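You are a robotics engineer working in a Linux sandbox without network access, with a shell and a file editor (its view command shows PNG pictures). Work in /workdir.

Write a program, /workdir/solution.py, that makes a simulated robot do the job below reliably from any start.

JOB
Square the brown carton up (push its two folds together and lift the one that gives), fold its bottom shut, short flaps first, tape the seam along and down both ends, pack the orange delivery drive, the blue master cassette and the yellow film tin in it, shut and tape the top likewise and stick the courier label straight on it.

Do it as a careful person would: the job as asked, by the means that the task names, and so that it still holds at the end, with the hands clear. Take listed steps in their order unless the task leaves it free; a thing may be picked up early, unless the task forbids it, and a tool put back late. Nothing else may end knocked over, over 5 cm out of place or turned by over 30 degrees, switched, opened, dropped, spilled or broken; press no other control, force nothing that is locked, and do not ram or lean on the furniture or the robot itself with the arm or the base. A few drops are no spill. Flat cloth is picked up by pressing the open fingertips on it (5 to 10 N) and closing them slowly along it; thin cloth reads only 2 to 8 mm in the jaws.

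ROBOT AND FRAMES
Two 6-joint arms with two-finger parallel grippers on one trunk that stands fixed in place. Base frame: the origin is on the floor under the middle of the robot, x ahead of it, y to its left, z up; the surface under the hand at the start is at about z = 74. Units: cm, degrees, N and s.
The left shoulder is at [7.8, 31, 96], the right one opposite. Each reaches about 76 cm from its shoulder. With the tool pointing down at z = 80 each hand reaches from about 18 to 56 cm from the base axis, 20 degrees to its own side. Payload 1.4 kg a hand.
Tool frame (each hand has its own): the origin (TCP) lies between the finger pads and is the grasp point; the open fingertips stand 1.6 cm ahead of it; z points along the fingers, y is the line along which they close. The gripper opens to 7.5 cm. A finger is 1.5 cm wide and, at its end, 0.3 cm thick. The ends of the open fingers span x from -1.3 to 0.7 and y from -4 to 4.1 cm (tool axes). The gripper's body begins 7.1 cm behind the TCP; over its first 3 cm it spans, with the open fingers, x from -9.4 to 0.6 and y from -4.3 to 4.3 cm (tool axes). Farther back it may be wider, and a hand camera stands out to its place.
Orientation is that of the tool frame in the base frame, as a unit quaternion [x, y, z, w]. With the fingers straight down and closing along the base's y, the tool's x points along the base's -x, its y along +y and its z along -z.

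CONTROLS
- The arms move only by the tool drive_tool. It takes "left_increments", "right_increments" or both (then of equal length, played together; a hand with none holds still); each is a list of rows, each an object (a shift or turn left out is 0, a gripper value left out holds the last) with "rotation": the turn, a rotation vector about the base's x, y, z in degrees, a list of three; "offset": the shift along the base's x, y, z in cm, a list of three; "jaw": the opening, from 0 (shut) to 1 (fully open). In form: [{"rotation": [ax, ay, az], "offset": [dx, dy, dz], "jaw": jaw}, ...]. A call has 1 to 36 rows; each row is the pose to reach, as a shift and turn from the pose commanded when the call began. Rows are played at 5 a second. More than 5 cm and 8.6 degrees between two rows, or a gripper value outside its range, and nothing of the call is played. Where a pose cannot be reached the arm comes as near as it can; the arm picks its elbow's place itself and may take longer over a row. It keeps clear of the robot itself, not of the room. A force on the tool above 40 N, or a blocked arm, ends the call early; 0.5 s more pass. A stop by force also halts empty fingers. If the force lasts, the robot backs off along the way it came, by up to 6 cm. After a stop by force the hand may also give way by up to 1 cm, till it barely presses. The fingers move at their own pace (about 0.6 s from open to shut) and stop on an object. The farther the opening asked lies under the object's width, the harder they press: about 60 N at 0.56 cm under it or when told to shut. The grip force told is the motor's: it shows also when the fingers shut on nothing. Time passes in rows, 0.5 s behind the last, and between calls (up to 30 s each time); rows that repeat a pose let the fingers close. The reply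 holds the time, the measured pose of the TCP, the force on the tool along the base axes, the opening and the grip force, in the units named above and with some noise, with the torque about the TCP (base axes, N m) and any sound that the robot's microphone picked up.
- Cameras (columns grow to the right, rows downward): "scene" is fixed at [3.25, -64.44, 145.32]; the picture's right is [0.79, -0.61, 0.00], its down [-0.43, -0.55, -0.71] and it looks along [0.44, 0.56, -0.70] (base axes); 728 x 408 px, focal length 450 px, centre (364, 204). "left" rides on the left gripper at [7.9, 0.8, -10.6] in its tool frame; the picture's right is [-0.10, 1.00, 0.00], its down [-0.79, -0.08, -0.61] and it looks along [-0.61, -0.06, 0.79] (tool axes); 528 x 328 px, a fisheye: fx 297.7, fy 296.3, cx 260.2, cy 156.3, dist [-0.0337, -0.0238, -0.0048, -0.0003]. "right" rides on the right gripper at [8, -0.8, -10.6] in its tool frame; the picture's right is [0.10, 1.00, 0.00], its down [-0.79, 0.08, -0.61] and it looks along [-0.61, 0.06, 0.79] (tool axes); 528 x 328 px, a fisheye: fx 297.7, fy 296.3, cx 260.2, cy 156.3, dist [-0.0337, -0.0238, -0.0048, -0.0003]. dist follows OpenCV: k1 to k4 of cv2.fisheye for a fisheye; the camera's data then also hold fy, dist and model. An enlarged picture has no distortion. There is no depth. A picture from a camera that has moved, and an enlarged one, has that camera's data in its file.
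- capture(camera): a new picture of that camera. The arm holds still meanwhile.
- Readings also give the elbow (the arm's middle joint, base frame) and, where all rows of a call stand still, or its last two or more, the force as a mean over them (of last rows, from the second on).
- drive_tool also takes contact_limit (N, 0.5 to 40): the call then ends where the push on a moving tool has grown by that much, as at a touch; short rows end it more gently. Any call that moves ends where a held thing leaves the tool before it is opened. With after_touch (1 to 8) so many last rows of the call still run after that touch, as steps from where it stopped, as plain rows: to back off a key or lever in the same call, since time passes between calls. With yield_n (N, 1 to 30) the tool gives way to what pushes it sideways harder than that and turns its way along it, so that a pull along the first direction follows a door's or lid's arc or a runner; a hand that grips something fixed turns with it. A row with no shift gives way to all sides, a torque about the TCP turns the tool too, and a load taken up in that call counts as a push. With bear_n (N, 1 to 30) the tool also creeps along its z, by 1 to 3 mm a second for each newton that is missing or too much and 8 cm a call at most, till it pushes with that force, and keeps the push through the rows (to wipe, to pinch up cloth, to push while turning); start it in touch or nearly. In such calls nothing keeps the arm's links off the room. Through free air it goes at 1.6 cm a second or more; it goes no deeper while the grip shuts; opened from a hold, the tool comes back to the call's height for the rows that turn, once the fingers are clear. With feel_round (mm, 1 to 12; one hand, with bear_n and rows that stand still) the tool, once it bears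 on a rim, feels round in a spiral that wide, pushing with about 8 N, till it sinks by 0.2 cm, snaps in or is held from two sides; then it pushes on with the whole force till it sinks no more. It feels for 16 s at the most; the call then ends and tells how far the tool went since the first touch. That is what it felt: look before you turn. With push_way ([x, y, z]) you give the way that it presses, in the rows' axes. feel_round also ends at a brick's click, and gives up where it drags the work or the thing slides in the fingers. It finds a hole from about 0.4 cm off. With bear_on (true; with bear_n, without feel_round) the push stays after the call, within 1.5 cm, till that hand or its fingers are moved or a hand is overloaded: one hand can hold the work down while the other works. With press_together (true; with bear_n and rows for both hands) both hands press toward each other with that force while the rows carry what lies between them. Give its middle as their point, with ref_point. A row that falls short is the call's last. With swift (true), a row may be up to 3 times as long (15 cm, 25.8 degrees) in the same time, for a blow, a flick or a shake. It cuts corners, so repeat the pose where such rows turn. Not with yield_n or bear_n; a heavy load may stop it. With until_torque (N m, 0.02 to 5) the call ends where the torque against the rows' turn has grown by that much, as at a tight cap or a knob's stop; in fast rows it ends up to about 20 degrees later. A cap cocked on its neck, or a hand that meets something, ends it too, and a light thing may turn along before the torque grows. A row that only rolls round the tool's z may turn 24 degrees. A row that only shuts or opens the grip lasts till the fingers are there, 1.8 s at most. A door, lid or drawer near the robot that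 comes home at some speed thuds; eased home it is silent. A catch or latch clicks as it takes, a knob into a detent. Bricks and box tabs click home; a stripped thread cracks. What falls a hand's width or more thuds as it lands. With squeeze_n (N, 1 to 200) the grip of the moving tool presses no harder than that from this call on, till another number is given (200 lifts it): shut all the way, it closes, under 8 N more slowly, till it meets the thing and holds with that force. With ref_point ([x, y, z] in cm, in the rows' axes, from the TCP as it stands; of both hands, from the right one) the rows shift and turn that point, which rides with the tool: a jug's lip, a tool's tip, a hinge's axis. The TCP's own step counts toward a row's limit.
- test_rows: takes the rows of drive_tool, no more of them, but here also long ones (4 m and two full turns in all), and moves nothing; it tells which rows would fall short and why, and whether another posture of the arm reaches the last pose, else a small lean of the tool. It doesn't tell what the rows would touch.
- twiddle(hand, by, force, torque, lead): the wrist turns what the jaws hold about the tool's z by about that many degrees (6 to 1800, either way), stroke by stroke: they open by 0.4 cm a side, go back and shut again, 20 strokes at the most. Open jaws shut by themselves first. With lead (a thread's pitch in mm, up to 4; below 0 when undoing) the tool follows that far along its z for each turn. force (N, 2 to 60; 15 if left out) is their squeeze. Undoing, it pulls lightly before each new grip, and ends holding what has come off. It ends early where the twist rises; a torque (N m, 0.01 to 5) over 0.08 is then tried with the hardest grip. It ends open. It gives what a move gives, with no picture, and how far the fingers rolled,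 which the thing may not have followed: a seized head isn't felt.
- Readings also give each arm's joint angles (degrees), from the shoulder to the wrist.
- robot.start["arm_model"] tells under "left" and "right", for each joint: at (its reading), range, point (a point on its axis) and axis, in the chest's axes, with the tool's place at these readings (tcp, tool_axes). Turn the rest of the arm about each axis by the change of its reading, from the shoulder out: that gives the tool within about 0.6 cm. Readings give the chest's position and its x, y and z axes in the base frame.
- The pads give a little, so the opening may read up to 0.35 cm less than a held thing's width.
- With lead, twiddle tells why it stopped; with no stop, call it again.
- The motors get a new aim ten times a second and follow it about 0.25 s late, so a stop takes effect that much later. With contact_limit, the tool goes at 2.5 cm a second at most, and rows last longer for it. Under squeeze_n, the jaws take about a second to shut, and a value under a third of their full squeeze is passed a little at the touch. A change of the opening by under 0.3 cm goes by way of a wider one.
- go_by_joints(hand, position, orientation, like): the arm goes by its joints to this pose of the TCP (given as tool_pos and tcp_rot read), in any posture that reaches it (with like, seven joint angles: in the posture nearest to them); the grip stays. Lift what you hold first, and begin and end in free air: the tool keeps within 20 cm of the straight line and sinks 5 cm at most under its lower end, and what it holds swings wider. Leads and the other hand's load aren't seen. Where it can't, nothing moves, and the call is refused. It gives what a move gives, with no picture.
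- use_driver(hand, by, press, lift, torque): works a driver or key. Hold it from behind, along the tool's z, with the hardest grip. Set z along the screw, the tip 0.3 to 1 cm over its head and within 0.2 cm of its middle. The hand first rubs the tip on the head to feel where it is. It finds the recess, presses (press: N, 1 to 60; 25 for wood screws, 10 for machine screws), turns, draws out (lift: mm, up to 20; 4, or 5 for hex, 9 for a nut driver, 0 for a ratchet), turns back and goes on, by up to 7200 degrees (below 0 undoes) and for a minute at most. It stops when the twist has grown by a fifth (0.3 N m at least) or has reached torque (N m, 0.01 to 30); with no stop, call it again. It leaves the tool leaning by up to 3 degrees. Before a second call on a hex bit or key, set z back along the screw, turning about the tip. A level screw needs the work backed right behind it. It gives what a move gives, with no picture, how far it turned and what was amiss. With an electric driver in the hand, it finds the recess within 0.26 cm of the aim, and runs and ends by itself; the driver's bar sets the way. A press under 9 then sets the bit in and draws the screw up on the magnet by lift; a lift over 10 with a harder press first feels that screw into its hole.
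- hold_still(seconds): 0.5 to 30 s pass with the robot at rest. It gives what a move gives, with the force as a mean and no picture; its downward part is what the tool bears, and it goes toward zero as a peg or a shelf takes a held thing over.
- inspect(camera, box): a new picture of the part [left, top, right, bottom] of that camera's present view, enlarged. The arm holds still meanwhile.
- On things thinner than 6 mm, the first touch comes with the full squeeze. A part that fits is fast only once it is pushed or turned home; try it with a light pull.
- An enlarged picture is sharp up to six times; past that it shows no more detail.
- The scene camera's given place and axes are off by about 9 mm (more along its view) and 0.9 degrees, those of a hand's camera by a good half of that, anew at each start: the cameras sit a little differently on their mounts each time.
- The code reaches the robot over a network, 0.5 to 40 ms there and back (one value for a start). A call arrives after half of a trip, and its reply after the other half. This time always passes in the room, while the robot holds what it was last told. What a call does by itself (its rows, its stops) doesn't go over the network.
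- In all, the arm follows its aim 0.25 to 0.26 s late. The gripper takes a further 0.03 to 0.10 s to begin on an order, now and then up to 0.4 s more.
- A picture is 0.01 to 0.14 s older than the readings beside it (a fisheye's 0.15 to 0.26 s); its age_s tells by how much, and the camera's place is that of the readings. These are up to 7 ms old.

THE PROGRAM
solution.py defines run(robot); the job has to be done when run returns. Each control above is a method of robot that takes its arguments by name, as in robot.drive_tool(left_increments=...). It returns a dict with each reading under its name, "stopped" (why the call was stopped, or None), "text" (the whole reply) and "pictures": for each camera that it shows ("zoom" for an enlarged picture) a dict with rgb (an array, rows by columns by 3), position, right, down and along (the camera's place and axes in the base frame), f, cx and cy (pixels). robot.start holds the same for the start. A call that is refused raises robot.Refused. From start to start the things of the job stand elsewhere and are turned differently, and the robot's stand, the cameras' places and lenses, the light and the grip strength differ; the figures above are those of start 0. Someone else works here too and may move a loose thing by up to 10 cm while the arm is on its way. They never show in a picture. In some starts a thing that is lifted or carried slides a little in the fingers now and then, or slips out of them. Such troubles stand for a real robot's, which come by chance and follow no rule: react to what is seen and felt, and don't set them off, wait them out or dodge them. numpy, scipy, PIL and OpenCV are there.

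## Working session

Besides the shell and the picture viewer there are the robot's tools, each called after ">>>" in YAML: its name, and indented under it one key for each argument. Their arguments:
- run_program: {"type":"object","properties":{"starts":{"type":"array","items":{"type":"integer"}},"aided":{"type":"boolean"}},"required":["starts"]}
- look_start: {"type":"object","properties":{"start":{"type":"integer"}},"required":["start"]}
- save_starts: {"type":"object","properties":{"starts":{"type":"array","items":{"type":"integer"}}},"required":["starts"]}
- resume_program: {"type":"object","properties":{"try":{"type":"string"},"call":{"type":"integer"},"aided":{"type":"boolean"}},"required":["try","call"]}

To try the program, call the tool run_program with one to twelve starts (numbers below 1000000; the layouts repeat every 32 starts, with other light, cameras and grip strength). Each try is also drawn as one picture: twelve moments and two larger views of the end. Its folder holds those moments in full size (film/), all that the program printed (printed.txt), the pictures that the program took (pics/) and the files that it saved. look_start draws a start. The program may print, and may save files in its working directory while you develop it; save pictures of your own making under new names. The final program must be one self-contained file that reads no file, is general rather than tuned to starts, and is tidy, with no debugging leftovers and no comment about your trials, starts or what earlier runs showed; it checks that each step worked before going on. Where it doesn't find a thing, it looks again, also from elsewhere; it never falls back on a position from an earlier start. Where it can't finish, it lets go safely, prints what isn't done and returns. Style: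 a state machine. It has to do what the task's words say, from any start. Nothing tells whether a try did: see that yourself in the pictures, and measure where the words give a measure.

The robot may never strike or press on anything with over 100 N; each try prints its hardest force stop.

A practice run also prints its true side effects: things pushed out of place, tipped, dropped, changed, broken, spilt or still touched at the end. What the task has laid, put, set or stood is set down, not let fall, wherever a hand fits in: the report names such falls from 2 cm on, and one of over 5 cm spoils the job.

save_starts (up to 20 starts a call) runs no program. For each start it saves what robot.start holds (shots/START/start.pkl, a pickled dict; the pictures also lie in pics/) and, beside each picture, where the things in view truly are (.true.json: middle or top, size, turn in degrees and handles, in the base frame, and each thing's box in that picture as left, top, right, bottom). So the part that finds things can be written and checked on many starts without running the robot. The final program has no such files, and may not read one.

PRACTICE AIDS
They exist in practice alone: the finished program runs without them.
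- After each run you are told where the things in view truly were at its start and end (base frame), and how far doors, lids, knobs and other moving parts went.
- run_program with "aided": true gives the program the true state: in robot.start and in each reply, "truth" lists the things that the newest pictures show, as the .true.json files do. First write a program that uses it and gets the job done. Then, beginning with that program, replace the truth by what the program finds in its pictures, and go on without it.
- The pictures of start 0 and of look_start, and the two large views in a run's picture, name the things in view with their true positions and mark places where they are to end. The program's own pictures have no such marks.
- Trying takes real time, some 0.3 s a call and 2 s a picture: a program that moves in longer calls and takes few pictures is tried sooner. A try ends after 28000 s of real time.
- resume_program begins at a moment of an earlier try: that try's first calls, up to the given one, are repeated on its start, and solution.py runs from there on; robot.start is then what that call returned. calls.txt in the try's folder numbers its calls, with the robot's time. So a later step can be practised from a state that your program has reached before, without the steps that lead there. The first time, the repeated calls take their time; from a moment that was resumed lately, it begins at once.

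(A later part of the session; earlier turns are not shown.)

```bash
cd /workdir && cat src/d_camera.py src/e_eyes.py
```

```text
# ---------------------------------------------------------------- pictures

def ramp(values, low, high):
    """0 at `low`, rising evenly to 1 at `high`."""
    return np.clip((values - low) / (high - low), 0.0, 1.0)


# Hue is the direction of (log R/G, log G/B) in degrees and strength is its length: (hue from, hue to, least strength).
COLOURS = {"card": (33, 69, 0.27), "red": (-10, 27, 0.45), "orange": (30, 66, 0.55), "yellow": (73, 100, 0.4),
           "blue": (-160, -95, 0.17)}


class View:
    """A picture with its camera. `doubt` is how far the camera may be off, in cm and degrees."""

    def __init__(self, rgb, pose, focal, centre, doubt, dist=None, seen=None, grey=None):
        self.rgb, self.pose, self.focal, self.centre, self.doubt, self.dist = rgb, pose, focal, centre, doubt, dist
        self.seen = np.ones(rgb.shape[:2], np.uint8) if seen is None else seen
        self.smooth = cv2.GaussianBlur(rgb.astype(np.float32), (0, 0), 0.9)
        self.camera = self.angles = None  # which camera took it, and the joints of its arm as read
        logs = np.log(self.smooth + 4)
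        if grey is None:
            pale = logs[(np.abs(np.diff(logs)).max(-1) < 0.25) & (self.smooth.min(-1) > 70)]
            grey = np.median(pale[np.argsort(pale[:, 0] - pale[:, 2])[:len(pale) * 2 // 3]], 0) if len(pale) > 99 else np.full(3, 5.0)
        self.grey = grey  # the table's colour
        red, green = np.moveaxis(-np.diff(logs - grey), -1, 0).astype(np.float32)
        self.hue, self.strength = np.degrees(np.arctan2(green, red)), np.hypot(red, green)
        self.light = np.exp((logs - grey).max(-1)).astype(np.float32)

    @classmethod
    def of(cls, picture, doubt):
        axes = np.array([picture["right"], picture["down"], picture["along"]], float).T
        return cls(np.ascontiguousarray(picture["rgb"]),
                   Pose(picture["position"], Rotation.from_matrix(axes).as_matrix()),
                   vec(picture["f"], picture.get("fy", picture["f"])), vec(picture["cx"], picture["cy"]) - 0.5, doubt,
                   np.array(picture["dist"], float) if picture.get("model") == "fisheye" else None)

    def _bent(self, angle):
        return angle * np.polyval([*self.dist[::-1], 1.0], angle ** 2)

    def project(self, points, pose=None):
        """Pixels of base-frame points."""
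        local = (pose or self.pose).inv() @ points
        if self.dist is None:
            return local[..., :2] / np.maximum(local[..., 2:], 1.0) * self.focal + self.centre
        radius = np.maximum(np.linalg.norm(local[..., :2], axis=-1, keepdims=True), 1e-9)
        angle = np.minimum(np.arctan2(radius, local[..., 2:]), 1.35)
        return local[..., :2] / radius * self._bent(angle) * self.focal + self.centre

    def rays(self, pixels):
        flat = (np.asarray(pixels, float) - self.centre) / self.focal
        if self.dist is not None:
            radius = np.maximum(np.linalg.norm(flat, axis=-1, keepdims=True), 1e-9)
            angles = np.linspace(0, 1.35, 300)
            flat = flat / radius * np.tan(np.interp(radius, self._bent(angles), angles))
        return np.concatenate([flat, np.ones_like(flat[..., :1])], -1) @ self.pose.R.T

    def hide(self, centres, radii):
        """Mark what lies behind these balls as not seen."""
        rows, columns = self.seen.shape
        rays = self.rays(np.stack(np.meshgrid(np.arange(1.5, columns, 4), np.arange(1.5, rows, 4)), -1))
        centres = centres - self.pose.p
        along = rays @ centres.T / np.linalg.norm(rays, axis=-1, keepdims=True)
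        free = (along < np.sqrt(np.maximum((centres ** 2).sum(1) - radii ** 2, 0))).all(-1)
        self.seen &= cv2.resize(free.astype(np.uint8), (columns, rows), interpolation=cv2.INTER_NEAREST)

    def sample(self, points, image=None):
        """An image's values at a grid of base-frame points; 0 outside it."""
        pixels = self.project(points).astype(np.float32)
        return cv2.remap(self.rgb if image is None else image, pixels, None, cv2.INTER_LINEAR)

    def facing(self, point, radius, half=200):
        """The picture as a straight lens aimed at `point` would show it, `radius` cm to all sides."""
        along = unit(point - self.pose.p)
        right = unit(np.cross(self.pose.R[:, 1], along))
        axes = np.array([right, np.cross(along, right), along]).T
        steps = np.arange(-half, half + 1) * radius / half
        grid = point + np.stack(np.meshgrid(steps, steps), -1) @ axes[:, :2].T
        focal = np.linalg.norm(point - self.pose.p) * half / radius
        seen = cv2.erode(self.sample(grid, self.seen), np.ones((5, 5), np.uint8))
        return View(self.sample(grid), Pose(self.pose.p, axes), vec(focal, focal), vec(half, half), self.doubt,
                    seen=seen, grey=self.grey)

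    def colour(self, name):
        """For each pixel, from -1 (not that colour) to 1 (that colour); 0 where it is hidden."""
        if name == "dark":
            share = np.minimum(ramp(self.light, 0.85, 0.65), ramp(self.strength, 0.5, 0.3))
        elif name == "pale":
            share = np.minimum(ramp(self.light, 0.7, 0.9), ramp(self.strength, 0.4, 0.25))
        else:
            low, high, least = COLOURS[name]
            red, green = ramp(self.smooth[..., 0], 230, 252), ramp(self.smooth[..., 1], 225, 250)
            high, least = high + 20 * red + 15 * green, least + (0.2 - least) * green  # clipped, a colour is yellower and paler
            share = np.min([ramp(self.hue, low - 4, low + 4), ramp(self.hue, high + 4, high - 4),
                            ramp(self.strength, 0.7 * least, 1.3 * least)], 0)
        return (2 * share - 1) * self.seen


class Sighting:
    """One view's part in a fit: the camera's correction, and where the thing's outlines show in the picture."""

    SPACING, WINDOW = 5.0, 4

    def __init__(self, view, patches):
        self.view, self.patches = view, [(view.colour(name), chosen) for name, chosen in patches.items()]
        self.shift, self.spread = np.zeros(6), np.repeat(view.doubt, 3)
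        self.ends = self.shares = self.normals = self.targets = self.weights = None

    def camera(self, shift):
        return Pose(self.view.pose.p + shift[:3], from_rotvec(shift[3:]) @ self.view.pose.R)

    def silhouette(self, parts, chosen, shift):
        """The mask that the chosen parts cover, all corners' pixels, and the outlines as pairs of corner numbers."""
        mask, edges = np.zeros(self.view.seen.shape, np.uint8), []
        corners = self.view.project(np.vstack(parts), self.camera(shift)).astype(np.float32)
        firsts = np.cumsum([0] + [len(part) for part in parts])
        for k in chosen:
            hull = firsts[k] + cv2.convexHull(corners[firsts[k]:firsts[k + 1]], returnPoints=False).ravel()
            cv2.fillConvexPoly(mask, np.round(corners[hull] * 16).astype(np.int32), 1, shift=4)
            edges += zip(hull, [*hull[1:], hull[0]])
        return mask, corners, np.array(edges)

    def cover(self, parts, shift):
        """How much of their own colour the patches cover, less what they cover of other colours."""
        total, free = 0.0, True
        for colour, chosen in reversed(self.patches):
            mask = self.silhouette(parts, chosen, shift)[0] > 0
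            total, free = total + colour[mask & free].sum(), free & ~mask
        return total

    def trace(self, parts, reach):
        found = [self.trace_patch(parts, reach, *patch) for patch in self.patches]
        self.ends, self.shares, self.normals, self.targets, self.weights = map(np.concatenate, zip(*found))

    def trace_patch(self, parts, reach, colour, chosen):
        """Look across the expected outline, `reach` pixels each way, for where the colour ends."""
        mask, corners, edges = self.silhouette(parts, chosen, self.shift)
        along = corners[edges[:, 1]] - corners[edges[:, 0]]
        lengths = np.linalg.norm(along, axis=1) + 1e-6
        places = np.interp(np.arange(0, lengths.sum() * 0.999, self.SPACING), np.r_[0, lengths.cumsum()], np.arange(len(edges) + 1))
        edge, share = places.astype(int), places[:, None] % 1
        pixels = corners[edges[edge, 0]] + share * along[edge]
        normals = along[edge, ::-1] * (1, -1) / lengths[edge, None]
        steps = np.arange(-reach - self.WINDOW - 1, reach + self.WINDOW + 2)
        grid = (pixels[:, None] + steps[:, None] * normals[:, None]).astype(np.float32)
        covered, seen, colour, rgb = (cv2.remap(image, grid, None, cv2.INTER_LINEAR)
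                                      for image in (mask, self.view.seen, colour, self.view.smooth))
        kernel = -np.sign(np.arange(-self.WINDOW, self.WINDOW + 1.0))[None] / (2 * self.WINDOW)
        seen = cv2.erode(seen, np.ones(kernel.shape, np.uint8))
        fall = np.maximum(cv2.filter2D(colour, -1, kernel), 0) * seen * (np.abs(steps) <= reach)
        slope = np.linalg.norm(np.gradient(rgb, axis=1), axis=-1)
        score = fall * slope * np.exp(-0.5 * (steps / reach) ** 2)
        peak = slope ** 3 * (np.abs(steps - steps[score.argmax(1), None]) <= 2) + 1e-9
        targets = (pixels * normals).sum(1) + peak @ steps / peak.sum(1)
        weights = ramp(fall[np.arange(len(fall)), score.argmax(1)], 0.15, 0.5)
        outer = (covered[:, (steps >= 2) & (steps <= 5)].max(1) == 0) & (seen[:, len(steps) // 2] > 0)
        return [found[outer] for found in (edges[edge], share, normals, targets, weights)]

    def misses(self, corners, shift):
        points = corners[self.ends[:, 0]] * (1 - self.shares) + corners[self.ends[:, 1]] * self.shares
        return (self.view.project(points, self.camera(shift)) * self.normals).sum(1) - self.targets


def climb(score, values, steps, scales=(4, 2, 1)):
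    """Values near the given ones with the highest score, found by ever smaller steps."""
    best = score(values)
    for scale in scales:
        for _ in range(6):
            before = best
            for step in np.vstack([steps, -steps]) * scale:
                if (tried := score(values + step)) > best:
                    values, best = values + step, tried
            if best == before:
                break
    return values


def refine(sightings, shape, guess, ties, reaches=(14, 10, 7, 5, 4, 3), levers=None):
    """Fit a shape's values and the cameras' corrections to the outlines; returns them with the share that agrees.

    `ties` weigh how far the values stray from the guess; `levers` tell what correction they call for in each camera.
    """
    values, size = np.array(guess, float), len(guess)
    for reach in reaches:
        for sighting in sightings:
            sighting.trace(shape(values), reach)
        for _ in range(2):
            corners = [np.vstack(shape(values + step)) for step in 0.01 * np.eye(size + 1, size)]
            rows, rests = [ties @ np.eye(size, size + 6 * len(sightings))], [ties @ (values - guess)]
            for k, sighting in enumerate(sightings):
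                misses = sighting.misses(corners[-1], sighting.shift)
                lever = levers[k] if levers else np.zeros((6, size))
                J = np.zeros((rows[0].shape[1], len(misses) + 6))
                J[:size] = np.hstack([[(sighting.misses(moved, sighting.shift) - misses) / 0.01 for moved in corners[:-1]], -lever.T])
                J[size + 6 * k:][:6] = np.hstack([[(sighting.misses(corners[-1], sighting.shift + step) - misses) / 0.01
                                                   for step in 0.01 * np.eye(6)], np.eye(6)])
                trust = np.r_[np.sqrt(sighting.weights) / (1 + (3 * misses / reach) ** 2) / (1.5 + 0.3 * reach), 1 / sighting.spread]
                rows.append((J * trust).T)
                rests.append(np.r_[misses, sighting.shift - lever @ values] * trust)
            J = np.vstack(rows)
            step = np.linalg.solve(J.T @ J, -J.T @ np.concatenate(rests))
            values += step[:size]
            for sighting, change in zip(sightings, step[size:].reshape(-1, 6)):
                sighting.shift = sighting.shift + change
    corners = np.vstack(shape(values))
    agrees = np.concatenate([(np.abs(s.misses(corners, s.shift)) < 2.0) * s.weights for s in sightings])
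    return values, agrees.sum() / max(len(agrees), 30)
# ---------------------------------------------------------------- finding things

def finger_parts(opening):
    """The fingers as the hand's camera sees them, in the tool frame."""
    sections = ((1.6, 0.3, 0.17, -0.7), (0.9, 0.5, 0.28, -1.4), (-2, 0.6, 0.8, -3.2), (-5, 0.65, 2.05, -5.1), (-6.3, 0.65, 2.25, -6.1))
    rings = np.array([[(front, thick, z), (back, 0, z), (front, 0.4 * thick, z)] for z, front, thick, back in sections]) + opening / 2 * Y
    return [np.vstack(some) * (1, side, 1) for side in (1, -1) for some in (rings[:3], rings[2:])]


class Eyes:
    """Takes pictures and finds the things in them."""

    # How far off things may be: an arm's joints, its seat's shift and tilt, and its camera's turn; the scene camera's pose.
    FIXES = {**dict.fromkeys(HANDS, (0.5, 0.8, 0.5, 3, 2, 3, 1.2, 0.6, 0.6, 0.4, 1.2, 0.4, 0.4, 0.4)),
             "scene": (0.7, 0.7, 0.7, 0.5, 0.5, 0.5)}
    CELL = 0.5
    MAP = np.stack(np.meshgrid(np.arange(16, 100, CELL), np.arange(-80, 65, CELL), TABLE, indexing="ij"), -1)[:, :, 0]

    def __init__(self, arms, pilot):
        self.arms, self.pilot = arms, pilot
        self.mount = {}  # each camera's pose, a hand's in its tool frame
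        self.fixes = {camera: np.zeros(len(spread)) for camera, spread in self.FIXES.items()}
        self.front = None  # x of the table's front edge
        self.worktop = self.bare = None  # on the map: where the job's things may lie, and the distance to other things

    # ---- pictures

    def view(self, camera, picture):
        """A picture just taken, with the camera where the calibration puts it and the robot's own parts marked."""
        arms, view = self.arms, View.of(picture, (0.2, 0.2) if camera == "scene" else (0.15, 0.35))
        view.camera = camera
        if camera in HANDS:
            fingers = finger_parts(max(arms.width(camera), 0))
            view.pose = self.mount.get(camera) or arms.read_pose(camera).inv() @ view.pose
            view.seen[int(view.project(vec(0.6, 0, -5.8))[1]):] = 0
            sighting = Sighting(view, {"dark": range(4)})
            if camera not in self.mount:
                sighting.spread = np.repeat((0.35, 0.2), 3)
                refine([sighting], lambda _: fingers, vec(0), np.eye(1), (25, 18, 14, 10, 7, 5, 4, 3))
            view.seen &= 1 - cv2.dilate(sighting.silhouette(fingers, range(4), sighting.shift)[0], np.ones((11, 11), np.uint8))
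            view.pose, view.angles = sighting.camera(sighting.shift), arms.joints(camera) - arms.model[camera].bias
        self.mount.setdefault(camera, view.pose)
        self.place(view)
        for hand in set(HANDS) - {camera}:
            centres, radii = self.pilot.balls(hand, arms.joints(hand), arms.width(hand), laden=False)
            links = np.vstack([np.linspace(end, centres[-1], 9) for end in (arms.model[hand].points[0], centres[-4])])
            view.hide(np.vstack([centres, links]), np.r_[radii + 1.8, [5.0] * len(links)])
        return view

    def place(self, view):
        """Set a view's pose by the calibration; returns how it shifts and turns with each of its camera's fixes."""
        fixes, mount = self.fixes[view.camera], self.mount[view.camera]
        if view.camera not in HANDS:
            view.pose = Pose(mount.p + fixes[:3], from_rotvec(fixes[3:]) @ mount.R)
            return np.eye(6)
        model = self.arms.model[view.camera]
        model.bias = fixes[:6].copy()
        model.seat = placing(model.points[0], model.points[0] + fixes[6:9], from_rotvec([*fixes[9:11], 0]))
        tool, points, axes = model.chain(view.angles + model.bias)
        view.pose = tool @ Pose(R=from_rotvec(fixes[11:])) @ mount
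        points, axes = np.vstack([points, points[[0, 0]], [tool.p] * 3]), np.vstack([axes, X, Y, tool.R.T])
        return np.insert(np.hstack([np.radians(np.cross(axes, view.pose.p - points)), axes]), 6, np.eye(3, 6), 0).T

    def look(self, cameras):
        self.arms.rest()
        return [self.view(camera, self.arms.robot.capture(camera=camera)["pictures"][camera]) for camera in cameras]

    def lookout(self, targets, radius, aside=0, lean=10):
        """Take the hands to where their cameras see the targets past the open fingers, and take their pictures."""
        pilot, step, distance = self.pilot, {}, 22 + 0.9 * radius

        def plan(hand, yaw, pitch, share):
            sight = vec(8.0, 0, -10.6) + share * distance * turn(Y, -np.clip(20 + radius, 25, 34)) @ Z
            axes = turn(Z, pilot.outward(hand, targets[hand]) - SIDE[hand] * yaw) @ turn(Y, -pitch) @ DOWN
            return [{**step, hand: placing(sight, targets[hand], axes)}]

        for hand in targets:
            (step,) = pilot.steps(plan, pilot.solids(), None, OPENING, hand=[hand], share=(1.0, 0.85, 1.2, 1.45),
                                  yaw=sorted(range(-60, 61, 15), key=lambda yaw: abs(yaw - aside)),
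                                  pitch=sorted(range(-20, 41, 10), key=lambda pitch: abs(pitch - lean)))
        pilot.go(step, dict.fromkeys(targets, OPENING))
        return self.look(targets)

    def mosaic(self, views, colour, height):
        """On the map, from -1 to 1, how well the views agree on a colour at a height over the table."""
        grid, votes, weights = self.MAP + height * Z, 0.0, 0.0
        for view in views:
            sharpness = (view.focal[0] / np.linalg.norm(grid - view.pose.p, axis=-1) / view.doubt[0]) ** 2
            votes = votes + sharpness * view.sample(grid, view.colour(colour))
            weights = weights + sharpness * view.sample(grid, view.seen.astype(np.float32))
        return votes / (weights + 3.0)

    # ---- finding one thing

    def search(self, thing, views, allowed, rest):
        """The values, with x and y where the map allows, at which a thing's patches match the views best from above."""
        parts = thing.parts([0, 0, 0, *rest])
        count = int((np.linalg.norm(np.vstack(parts)[:, :2], axis=1).max() + 3) / self.CELL)
        steps = np.arange(-count, count + 1) * self.CELL
        grid = slab(steps, steps, [0]).reshape(len(steps), len(steps), 3)
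        layers, taken = [], np.False_
        for colour, chosen in reversed(thing.patches.items()):
            columns = Solids([np.vstack([parts[k] * (1, 1, 0) + z * Z for z in (-99, 99)]) for k in chosen])
            distance = columns.distance(grid)
            inside, ring = distance < 0, (distance > 1) & (distance < 3) & (colour != "pale")
            template = (inside & ~taken) / (inside & ~taken).sum() - 0.5 * ring / max(ring.sum(), 1)
            layers.append((self.mosaic(views, colour, parts[chosen[0]][:, 2].max() - TABLE), template))
            taken = inside | taken
        best = (-math.inf, None)
        for yaw in thing.YAWS:
            spin = cv2.getRotationMatrix2D((count, count), yaw, 1)
            scores = sum(cv2.filter2D(votes, -1, cv2.warpAffine(template, spin, template.shape), borderType=cv2.BORDER_CONSTANT)
                         for votes, template in layers) + 9 * allowed
            if scores.max() > best[0]:
                best = (scores.max(), vec(*self.MAP.reshape(-1, 3)[scores.argmax(), :2], yaw, *rest))
        return best[1]

    @staticmethod
    def sightings(thing, views, values, spare=3.0, detail=10):
        middle, radius = thing.bounds(values)
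        cuts = [view.facing(middle, radius + spare, int(detail * min(radius + spare, 20))) for view in views]
        return [Sighting(cut, thing.patches) for cut in cuts if cut.seen.mean() > 0.25]

    def fit(self, thing, views, guess):
        """The share of a thing's outline that agrees with the views near a guess, and its values there."""
        size, rough = len(guess), self.sightings(thing, views, guess, 6.0, 3)
        guess = climb(lambda tried: sum(sighting.cover(parts, sighting.shift) for parts in [thing.parts(tried)] for sighting in rough),
                      np.array(guess, float), np.diag((0.4, 0.4, 2.5, 2.5)[:size]))
        sightings = self.sightings(thing, views, guess)
        return refine(sightings, thing.parts, guess, np.diag(1 / vec(3, 3, 15, 10)[:size]), (10, 7, 5, 4, 3))[::-1] if sightings else (0.0, guess)

    def measure(self, thing, views, allowed=None):
        """Bring a thing's values up to date from the views, searching near it or where allowed; tells if they show it."""
        fits = [self.fit(thing, views, thing.values)]
        if fits[0][0] < 0.75:
            if allowed is None:
                allowed = np.linalg.norm(self.MAP - thing.frame.p, axis=-1) < 14
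            fits += [self.fit(thing, views, self.search(thing, views, allowed, rest)) for rest in thing.variants()]
        share, values = max(fits, key=lambda fit: fit[0])
        if share > 0.4:
            thing.values = values
        return share > 0.4

    def locate(self, thing, hands=HANDS):
        """Look at a thing, from other sides and over the whole table if need be; returns the views that show it."""
        for aside, lean, wider in ((0, 10, 0), (35, 0, 8), (-35, 20, 8), (0, 0, 4), (20, 25, 0)):
            if wider == 4:
                thing.values = self.search(thing, self.look_round(), self.worktop, thing.values[3:])
            middle, radius = thing.bounds()
            views = self.lookout(dict.fromkeys(hands, middle), radius + wider, aside, lean)
            if len(hands) > 1 or wider:
                views += self.look(["scene"])
            if self.measure(thing, views) and np.linalg.norm(thing.bounds()[0] - middle) < 4 + wider:
                return views
        raise Trouble(f"the {thing.name} was not found")

    # ---- the first look round

    def look_round(self):
        return (self.lookout({"left": vec(54, 30, TABLE), "right": vec(52, -42, TABLE)}, 24, lean=5) + self.look(["scene"]) +
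                self.lookout({"left": vec(60, 12, TABLE), "right": vec(56, -8, TABLE)}, 28, lean=10))

    def calibrate(self, carton, views):
        """Find the flat carton and the errors of the arms and cameras together; returns the share of outline that agrees."""
        for first in (True, False):
            parts, (middle, _) = carton.parts(), carton.bounds()
            sightings, levers, ties = [], [], [np.diag(1 / np.concatenate([(9, 9, 30), *self.FIXES.values()]))]
            for view in views:
                lever = np.hstack([np.zeros((6, 3))] + [self.place(view) if camera == view.camera else np.zeros((6, len(fixes)))
                                                        for camera, fixes in self.fixes.items()])
                if view.camera in HANDS:  # the fingertips lie near where they are read
                    to_tool = view.pose.R @ self.mount[view.camera].inv().p
                    ties.append((lever[:3] + np.cross(np.radians(lever[3:]), to_tool, axis=0)) / 1.2)
                whole = Sighting(view, carton.patches)
                shift = climb(lambda tried: whole.cover(parts, tried), np.zeros(6), np.eye(6)[3:]) if first else np.zeros(6)
                sighting = Sighting(view.facing(view.pose @ (whole.camera(shift).inv() @ middle), 24, 220), carton.patches)
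                sighting.shift, sighting.spread = shift, sighting.spread * (1.0 if first else 0.4)
                sightings.append(sighting)
                levers.append(lever)
            values, share = refine(sightings, lambda tried: carton.parts([*tried[:3], carton.FLAT]),
                                   np.r_[carton.values[:3], -np.concatenate(list(self.fixes.values()))], np.vstack(ties),
                                   (25, 18, 14, 10, 7, 5) if first else (10, 7, 5, 4, 3), levers)
            carton.values[:3] = values[:3]
            for fixes, change in zip(self.fixes.values(), np.split(values[3:], (14, 28))):
                fixes += change
        return share

    def survey(self, carton, others):
        """Find the carton and calibrate on it; then map the table and find the other things roughly."""
        arms = self.arms
        views = [] if self.mount else [self.view(camera, picture) for camera, picture in arms.robot.start["pictures"].items()]
        views += self.look_round()
        carton.values = self.search(carton, views, self.MAP[..., 0] < 66, [carton.FLAT])
        close = []
        for aside, lean in ((0, 5), (45, -10), (40, 30), (-40, 30), (-45, -5)):
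            close += self.lookout(dict.fromkeys(HANDS, carton.bounds()[0]), 16, aside, lean)
        if self.calibrate(carton, close + [view for view in views if view.camera == "scene"]) < 0.55:
            self.fixes = {camera: 0 * fixes for camera, fixes in self.fixes.items()}
            raise Trouble("the flat carton was not found")
        views += close
        for view in views:
            self.place(view)
        arms.aim = {hand: arms.pose(hand) for hand in HANDS}
        pale, (x, y, _) = self.mosaic(views, "pale", 0), np.moveaxis(self.MAP, -1, 0)
        self.front = x[np.argmax((pale > 0.2).mean(1) > 0.25), 0]
        self.worktop = (x > self.front) & (x < self.front + 48) & (y < 40)
        for thing in others:
            thing.values = self.search(thing, views, self.worktop, [])
        known = (self.pilot.solids().distance(self.MAP + 0.5 * Z) < 5) & self.worktop
        bare = cv2.medianBlur(((pale > -0.3) & (x > self.front) | known).astype(np.uint8), 9)
        self.bare = cv2.distanceTransform(bare, cv2.DIST_L2, 5) * self.CELL

    def bare_table(self, points):
        """How far points are from the table's edges and from what lies on it besides the job's things."""
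        cells = np.clip(np.round((points - self.MAP[0, 0])[..., :2] / self.CELL).astype(int), 0, np.subtract(self.bare.shape, 1))
        return self.bare[cells[..., 0], cells[..., 1]]
```

```bash
cd /workdir && cat src/z_dev.py exp/a2.py tools/build.py tools/logs.sh
```

```text
# ---------------- development only ----------------
import pickle, os, time, glob
np.set_printoptions(precision=2, suppress=True, linewidth=200)
_LOG = None
def log(*a):
    global _LOG
    if _LOG is None: _LOG = open('log.txt', 'a')
    print(*a, file=_LOG, flush=True)

class Spy:
    """Wraps robot: numbers calls, keeps truth, saves everything."""
    def __init__(self, robot, resume=None):
        self._r = robot; self.Refused = robot.Refused; self.start = dict(robot.start); self.n = 0
        self.T = {}; self.rec = []; self.saved = None
        if resume:
            d = glob.glob('/workdir/runs/%03d_start%s' % (resume[0], resume[2]))[0]; self.n = resume[1]
            self.rec = [r for r in pickle.load(open(d + '/rec.pkl', 'rb')) if r['n'] <= self.n]
            if 'arm_model' not in self.start: self.start['arm_model'] = self.rec[0]['reply']['arm_model']
            for r in self.rec:
                self._truth(r['reply'])
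            for r in self.rec[::-1]:
                if 'left_tool_pos' in r['reply']:
                    for k, v in r['reply'].items(): self.start.setdefault(k, v)
                    break
            self.saved = next((r['state'] for r in self.rec[::-1] if 'state' in r), None); self.exact = 'state' in self.rec[-1]
        else:
            self.rec.append(dict(n=0, name='start', args={}, reply=self._strip(self.start)))
        self._truth(self.start)
    def _strip(self, r):
        r = dict(r); r['pictures'] = {c: {k: v for k, v in p.items() if k != 'rgb'} for c, p in r.get('pictures', {}).items()}
        return r
    def _truth(self, r):
        self.fresh = set()
        for t in r.get('truth', []) or []:
            n = t['name'].replace('brown carton ', '').replace('brown ', ''); self.T[n] = t; self.fresh.add(n)
    def __getattr__(self, name):
        f = getattr(self._r, name)
        def call(**k):
            try: r = f(**k)
            except self.Refused as e:
                self.n += 1; log('REFUSED', name, e); raise
            self.n += 1; self._truth(r)
            self.rec.append(dict(n=self.n, name=name, args=k, reply=self._strip(r)))
            for c, p in r.get('pictures', {}).items():
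                os.makedirs('my', exist_ok=True); cv2.imwrite('my/%03d_%s.png' % (self.n, k.get('camera', c)), p['rgb'][:, :, ::-1])
            if r.get('stopped'): log('  #%d stopped: %s' % (self.n, r['stopped']))
            for line in r['text'].split('\n'):
                if not line.startswith(('t:', 'left_', 'right_', 'chest', 'taken', 'stops so far', 'heard: rip')) and 'joints allow' not in line and 'times; it' not in line and line != r.get('stopped'): log('  #%d' % self.n, line[:200])
            return r
        return call
    def save(self):
        pickle.dump(self.rec, open('rec.pkl', 'wb'))
    def carton(self):
        T = self.T
        def a(n): return ('%d' % T[n]['now'] + ('' if n in self.fresh else '?')) if n in T else '-'
        if 'left wall' not in T: return ''
        try: B, th = true_box(T, self.fresh)
        except Exception: return 'box?'
        return ('box %s y%.0f r%.0f p%.0f th%.0f bot %s top %s' % (','.join('%.1f' % x for x in B.p), heading(B.R[:, 0]) - 90, math.degrees(math.asin(B.R[2, 0])), math.degrees(math.atan2(B.R[2, 1], B.R[2, 2])), th,
            '/'.join(a(w + ' bottom flap') for w in ('left', 'right', 'front', 'back')), '/'.join(a(w + ' top flap') for w in ('left', 'right', 'front', 'back')))).replace('/-', '/0', 2 * ('right top flap' not in T)).replace('/0?', '/0').replace(' 0?', ' 0').replace(' bot 0/0/0/0', '').replace(' top 0/0/0/0', '')

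def proj(p,P):
    d=P-p['position']; z=d@p['along']; return p['cx']+p['f']*(d@p['right'])/z, p['cy']+p['f']*(d@p['down'])/z
def snap(s,c,cm=22):
    sc=s.rec[0]['reply']['pictures']['scene']; c=np.array(c,float)
    w=min(203,cm*sc['f']/((c-sc['position'])@sc['along']))
    u,v=proj(sc,c); u=min(max(u,w*1.78),728-w*1.78); v=min(max(v,w),408-w)
    return s.inspect(camera='scene',box=[int(u-w*1.78),int(v-w),int(u+w*1.78),int(v+w)])

def true_box(T, names=None):
    """Carton frame from truth: x to left wall, y front->back, z to top; origin at centre. Returns pose, shear angle."""
    names = names if names is not None else T
    th = next((T[w]['now'] if w != 'back wall' else 180 - T[w]['now'] for w in ('left wall', 'right wall', 'back wall') if w in names), T['left wall']['now'])
    d = vec(-math.cos(math.radians(th)), math.sin(math.radians(th)), 0); n = vec(d[1], -d[0], 0)
    mid = {'front': -6.5 * d - .175 * Y, 'back': 6.5 * d + .175 * Y, 'left': 10 * X + .175 * n, 'right': -10 * X - .175 * n}
    a, b = [], []
    for k, m in mid.items():
        w = 'carton' if k == 'front' else k + ' wall'
        if w in names: a.append(m); b.append(T[w]['centre'])
        for e, sg in (('top', 1), ('bottom', -1)):
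            f = '%s %s flap' % (k, e)
            if f in names: a.append(m + sg * (4.8 if k in ('front', 'back') else 4.45) * Z); b.append(T[f]['pivot'])
    a, b = np.array(a), np.array(b)
    R = Rotation.align_vectors(b - b.mean(0), a - a.mean(0))[0].as_matrix()
    return Pose(b.mean(0) - R @ a.mean(0), R), th


def f1(v, n=1): return ','.join('%.*f' % (n, x) for x in v)
TRUE_NAME = {'delivery drive': 'orange delivery drive', 'film tin': 'yellow film tin', 'master cassette': 'blue master cassette', 'tape gun': 'red tape gun'}
def true_values(T, fresh, thing, lying=None):
    if thing.name == 'carton':
        try: B, th = true_box(T, fresh); assert len([n for n in fresh if 'flap' in n or 'wall' in n]) > 3
        except Exception: B, th = true_box(T)
        if thing.lying if lying is None else lying: return vec(*(B @ (-6.5 * spoke(180 - th)))[:2], heading(B.R[:, 0]), th)
        return vec(*B.p[:2], heading(B.R[:, 0]), th if B.R[2, 2] > 0 else 180 - th)
    if thing.name == 'label feeder':
        t = T.setdefault('label0', T['courier label']); return vec(*t['centre'][:2], t['yaw'] + 90)
    t = T[TRUE_NAME[thing.name]]; p = np.array(t['centre'], float)
    if thing.name == 'tape gun': p = p + turn(Z, t['yaw']) @ vec(3.4, .85, 0)
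    return vec(*p[:2], t.get('yaw', 0))

def status(job, tag=''):
    A = job.arms; s = A.robot; t = '#%d t%.0f %s ' % (s.n, A.reading['t'], tag)
    try: B, th = true_box(s.T, s.fresh)
    except Exception: B = Pose()
    if abs(B.R[2, 2]) > 0.97: B = Pose(B.p + 4.98 * Z, turn(Z, wrap(heading(B.R[:, 0]) - 30, 180) + 30))
    for h in HANDS:
        gun = A.load[h][0] > 3; pt = Gun.TAPING_HOLD.inv() @ Gun.ROLLER if gun else TIP; p = B.inv() @ (A.pose(h) @ pt)
        if np.linalg.norm(p) < 25: t += '%s[%s] F%s w%.1f| ' % (h[0].upper(), f1(p), f1(B.R.T @ A.push(h, pt), 1 if gun else 0), A.width(h))
        if gun and 'red tape gun' in s.fresh:
            t += '%s ' % (A.reading.get('heard') or ''); g = s.T['red tape gun']; c = np.array(g['centre']); E = A.pose(h) @ Gun.TAPING_HOLD.inv()
            R = Rotation.align_vectors([unit(c - g['handles'][0])], [E.R @ unit(vec(9.35, 1.75, 0))])[0].as_matrix() @ E.R
            t += 'true %s a%.0f| ' % (f1(B.inv() @ (c + R @ vec(14.1, -5, 0))), heading((-R[2, 0], R[:, 0] @ B.R[:, 0])))
    log(t, s.carton())

def snapshot(job, state):
    A = job.arms; s, r, mv = A.robot, A.reading, A.__dict__.pop('move', None); A.robot = A.reading = None
    def enc(o):
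        if isinstance(o, Pose): return ('Pose', o.__dict__)
        if isinstance(o, Thing): return ('Thing', o.name)
        if isinstance(o, dict): return {k: enc(v) for k, v in o.items()}
        if isinstance(o, list): return [enc(v) for v in o]
        return o
    plain = lambda o: {k: enc(v) for k, v in o.__dict__.items() if not isinstance(v, (Arms, Pilot, Eyes)) and k not in ('robot', 'reading', 'model') and not callable(v)}
    d = dict(state=state, job=plain(job), arms=plain(A), pilot=plain(job.pilot), eyes=plain(job.eyes), bias={h: A.model[h].bias for h in HANDS},
             things={t.name: {k: v for k, v in t.__dict__.items() if k in ('values', 'lying', 'floored', 'upper', 'base')} for t in all_things(job)})
    s.rec[-1]['state'] = pickle.dumps(d); A.robot, A.reading = s, r
    if mv: A.move = mv
def all_things(job): return [v for v in job.__dict__.values() if isinstance(v, Thing)] + job.items
def restore(job, saved):
    d = pickle.loads(saved); names = {t.name: t for t in all_things(job)}
    def dec(o):
        if isinstance(o, tuple) and len(o) == 2 and isinstance(o[0], str): return Pose(**o[1]) if o[0] == 'Pose' else names[o[1]]
        if isinstance(o, dict): return {k: dec(v) for k, v in o.items()}
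        if isinstance(o, list): return [dec(v) for v in o]
        return o
    for k, o in (('job', job), ('arms', job.arms), ('pilot', job.pilot), ('eyes', job.eyes)): o.__dict__.update(dec(d[k]))
    for h in HANDS: job.arms.model[h].bias = d['bias'][h]
    for n, v in d['things'].items(): names[n].__dict__.update(v)
    A = job.arms
    if not A.robot.exact:
        rec = A.robot.rec
        for r in rec[max(k for k, r in enumerate(rec) if 'state' in r) + 1:]:
            for h in HANDS:
                if h + '_increments' in r['args']:
                    row, y = r['args'][h + '_increments'][-1], r['reply']; A.sent[h] = Pose(A.sent[h].p + row['offset'], from_rotvec(row['rotation']) @ A.sent[h].R)
                    if y['stopped']: A.sent[h] = Pose(y[h + '_tool_pos'], Rotation.from_quat(y[h + '_tcp_rot']).as_matrix())
        for h in HANDS:
            pt = Gun.TAPING_HOLD.inv() @ Gun.ROLLER if A.load[h][0] > 3 else TIP; P = A.pose(h); A.aim[h] = Pose(P.p, P.R, A.push(h, pt), pt)
    return d['state']

def trace_moves(job, states):
    A = job.arms; inner = A.move
    def move(*a, **k):
        import sys; f = sys._getframe(1).f_code.co_name
        for part in ([[x] for x in a] if f + '+' in states and a else [a]):
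            try: inner(*part, **k)
            finally:
                if f in states or f + '+' in states: status(job, f[:5])
    A.move = move

def drive(job, state, until=None):
    """Plain loop over the states, without retries."""
    while state:
        t0 = time.process_time(); name = state.__name__; state = state()
        status(job, '== %s cpu%.0f' % (name, time.process_time() - t0)); snapshot(job, state and state.__name__)
        if not REPLICA: job.arms.robot.save()
        if until and until(job, name): break

_choose = Pilot.choose
def _logged_choose(self, plan, *a, **k):
    import sys; choice, room = _choose(self, plan, *a, **k)
    if room < float(OPT.get('room', 0)): log('  ROOM %.1f' % room, plan.__qualname__.replace('.<locals>', '')[4:], {n: v if isinstance(v, str) else np.round(v).tolist() for n, v in choice.items()})
    return choice, room
Pilot.choose = _logged_choose
OPT = {}

_way = Pilot.way
def _logged_way(self, hand, *a):
    r = _way(self, hand, *a); self._lacks = getattr(self, '_lacks', {}); self._lacks[id(r[0][0])] = r[1]; return r
Pilot.way = _logged_way
_go = Pilot.go
def _logged_go(self, *a, **k):
    import sys; A = self.arms; own = A.__dict__.get('move'); inner = A.move; who = sys._getframe(1).f_code.co_name
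    def move(*steps, **kw):
        (h, p), = steps[0].items(); lack = self._lacks.get(id(p), 0)
        if lack > 3: log('  #%d LACK %.0f' % (A.robot.n, lack), who, h)
        inner(*steps, **kw)
    A.move = move
    try: _go(self, *a, **k)
    finally:
        del A.move; self.__dict__.pop('_lacks', None)
        if own: A.move = own
Pilot.go = _logged_go
# whole job with real vision; logs errors against the truth (if aided)
import functools, builtins
def instrument(job,s):
    E=job.eyes; aided=bool(s.T); inner=E.measure; fit=E.fit; F=[]
    def f(*a): r=fit(*a); F.append(r); return r
    def measure(t,views,*a):
        F.clear(); ok=inner(t,views,*a); sh,v=max(F,key=lambda r:r[0]); e=0*v
        if aided:
            try: e=v-true_values(s.T,s.fresh,t); e[2]=wrap(e[2],180)*(t.name!='film tin')
            except Exception: pass
        if not ok or sh<.5 or (abs(e)>vec(.7,.7,3,4)[:len(e)]).any(): log('  #%d see %s %s %.2f err %s'%(s.n,t.name.split()[-1],'' if ok else 'NO',sh,f1(e)))
        return ok
    E.measure,E.fit=measure,f
    sight=Taper.sight
    def logged(self,*views):
        before=self.lid; sight(self,*views); log('  #%d sight shift %.1f roller'%(s.n,(before.inv()@self.lid.p)[1]),f1(self.roller())); aided and status(job,'  ')
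    Taper.sight=logged; check=Taper.check
    Taper.check=staticmethod(lambda u,n,w:(log('  #%d'%s.n,w,''.join('.x'[int(k)] for k in u)),check(u,n,w)))
    globals()['print']=lambda *a,**k: builtins.print(*a,**k) if 'file' in k else (log('!! #%d'%s.n,*a),aided and ':' in str(a[0]) and 'Not done' not in a[0] and status(job,'  '))
    def wrapstate(name):
        g=getattr(job,name)
        @functools.wraps(g)
        def state():
            t0=time.process_time(); nxt=g()
            if aided: status(job,'== %s'%name)
            else: log('#%d t%.0f == %s'%(s.n,job.arms.reading['t'],name))
            snapshot(job,nxt and nxt.__name__); s.save()
            if name=='plan': log('  front %.0f flat'%E.front,f1(job.flat_place.p[:2],0),'tape',f1(job.tape_place.p[:2],0),'%.0f'%heading(job.tape_place.R[:,0]),'pack',f1(job.pack_place.p[:2],0),'%.0f'%heading(job.pack_place.R[:,0]))
            if name=='pack' and aided:
                B,_=true_box(s.T,s.fresh); log('  ',[f1(B.inv()@s.T[TRUE_NAME[t.name]]['centre'])+' t%.0f'%s.T[TRUE_NAME[t.name]]['tilt'] for t in job.items if t not in job.unpacked])
            if name in OPT.get('v','').split(','): snap(s,job.carton.bounds()[0],18)
            return None if name==OPT.get('u') else nxt
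        setattr(job,name,state)
    for n in STATES: 
        if hasattr(job,n): wrapstate(n)
    if 'r' in OPT:
        left=[int(OPT['r'])]; rec=job.recover
        def recover(*a):
            left[0]-=1
            if left[0]<0: snap(s,job.carton.bounds()[0],25); return False
            return rec(*a)
        job.recover=recover
STATES='survey plan clear lay_out square_up stand_up short_flaps long_flaps take_gun tape lay_gun_down turn_over pack take_label stick_label tidy'.split()
def main(s):
    job=Job(s); instrument(job,s); trace_moves(job,OPT.get('t','').split(','))
    if s.saved: name=restore(job,s.saved); job.survey=getattr(job,OPT.get('s') or name)
    job.run(); log('cpu %.0f'%time.process_time())
import sys,glob
# build.py exp/file.py [run call]
src=''.join(open(f).read()+'\n\n' for f in sorted(glob.glob('/workdir/src/*.py')))
OPT={a[1:].split('=')[0]:a.split('=')[1] for a in sys.argv if a[0]=='-'}; sys.argv=[a for a in sys.argv if a[0]!='-']
res=(int(sys.argv[2].split(':')[0]),int(sys.argv[3]),(sys.argv[2]+':*').split(':')[1]) if len(sys.argv)>3 else None
src+='\nREPLICA=False\nRESUME=%r\nOPT=%r\n'%(res,OPT)+open(sys.argv[1]).read()+'''

def run(robot):
    s = Spy(robot, RESUME)
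    try: main(s)
    except Exception:
        import traceback, sys; log('!', repr(sys.exc_info()[1]), ['%s:%d' % (f.name, f.lineno) for f in traceback.extract_tb(sys.exc_info()[2])[2:]])
    finally: s.save()
'''
open('/workdir/solution.py','w').write(src); compile(src,'solution.py','exec')
#!/bin/bash
# logs.sh [run] [grep -v pattern]: logs of all starts of a run
cd /workdir; r=${1:-$(ls runs | tail -1 | cut -c1-3)}; date +%H:%M
for d in runs/${r}_*; do echo "--- $d"; grep -v -E "${2:-^$}" $d/log.txt | cut -c1-190; done
```

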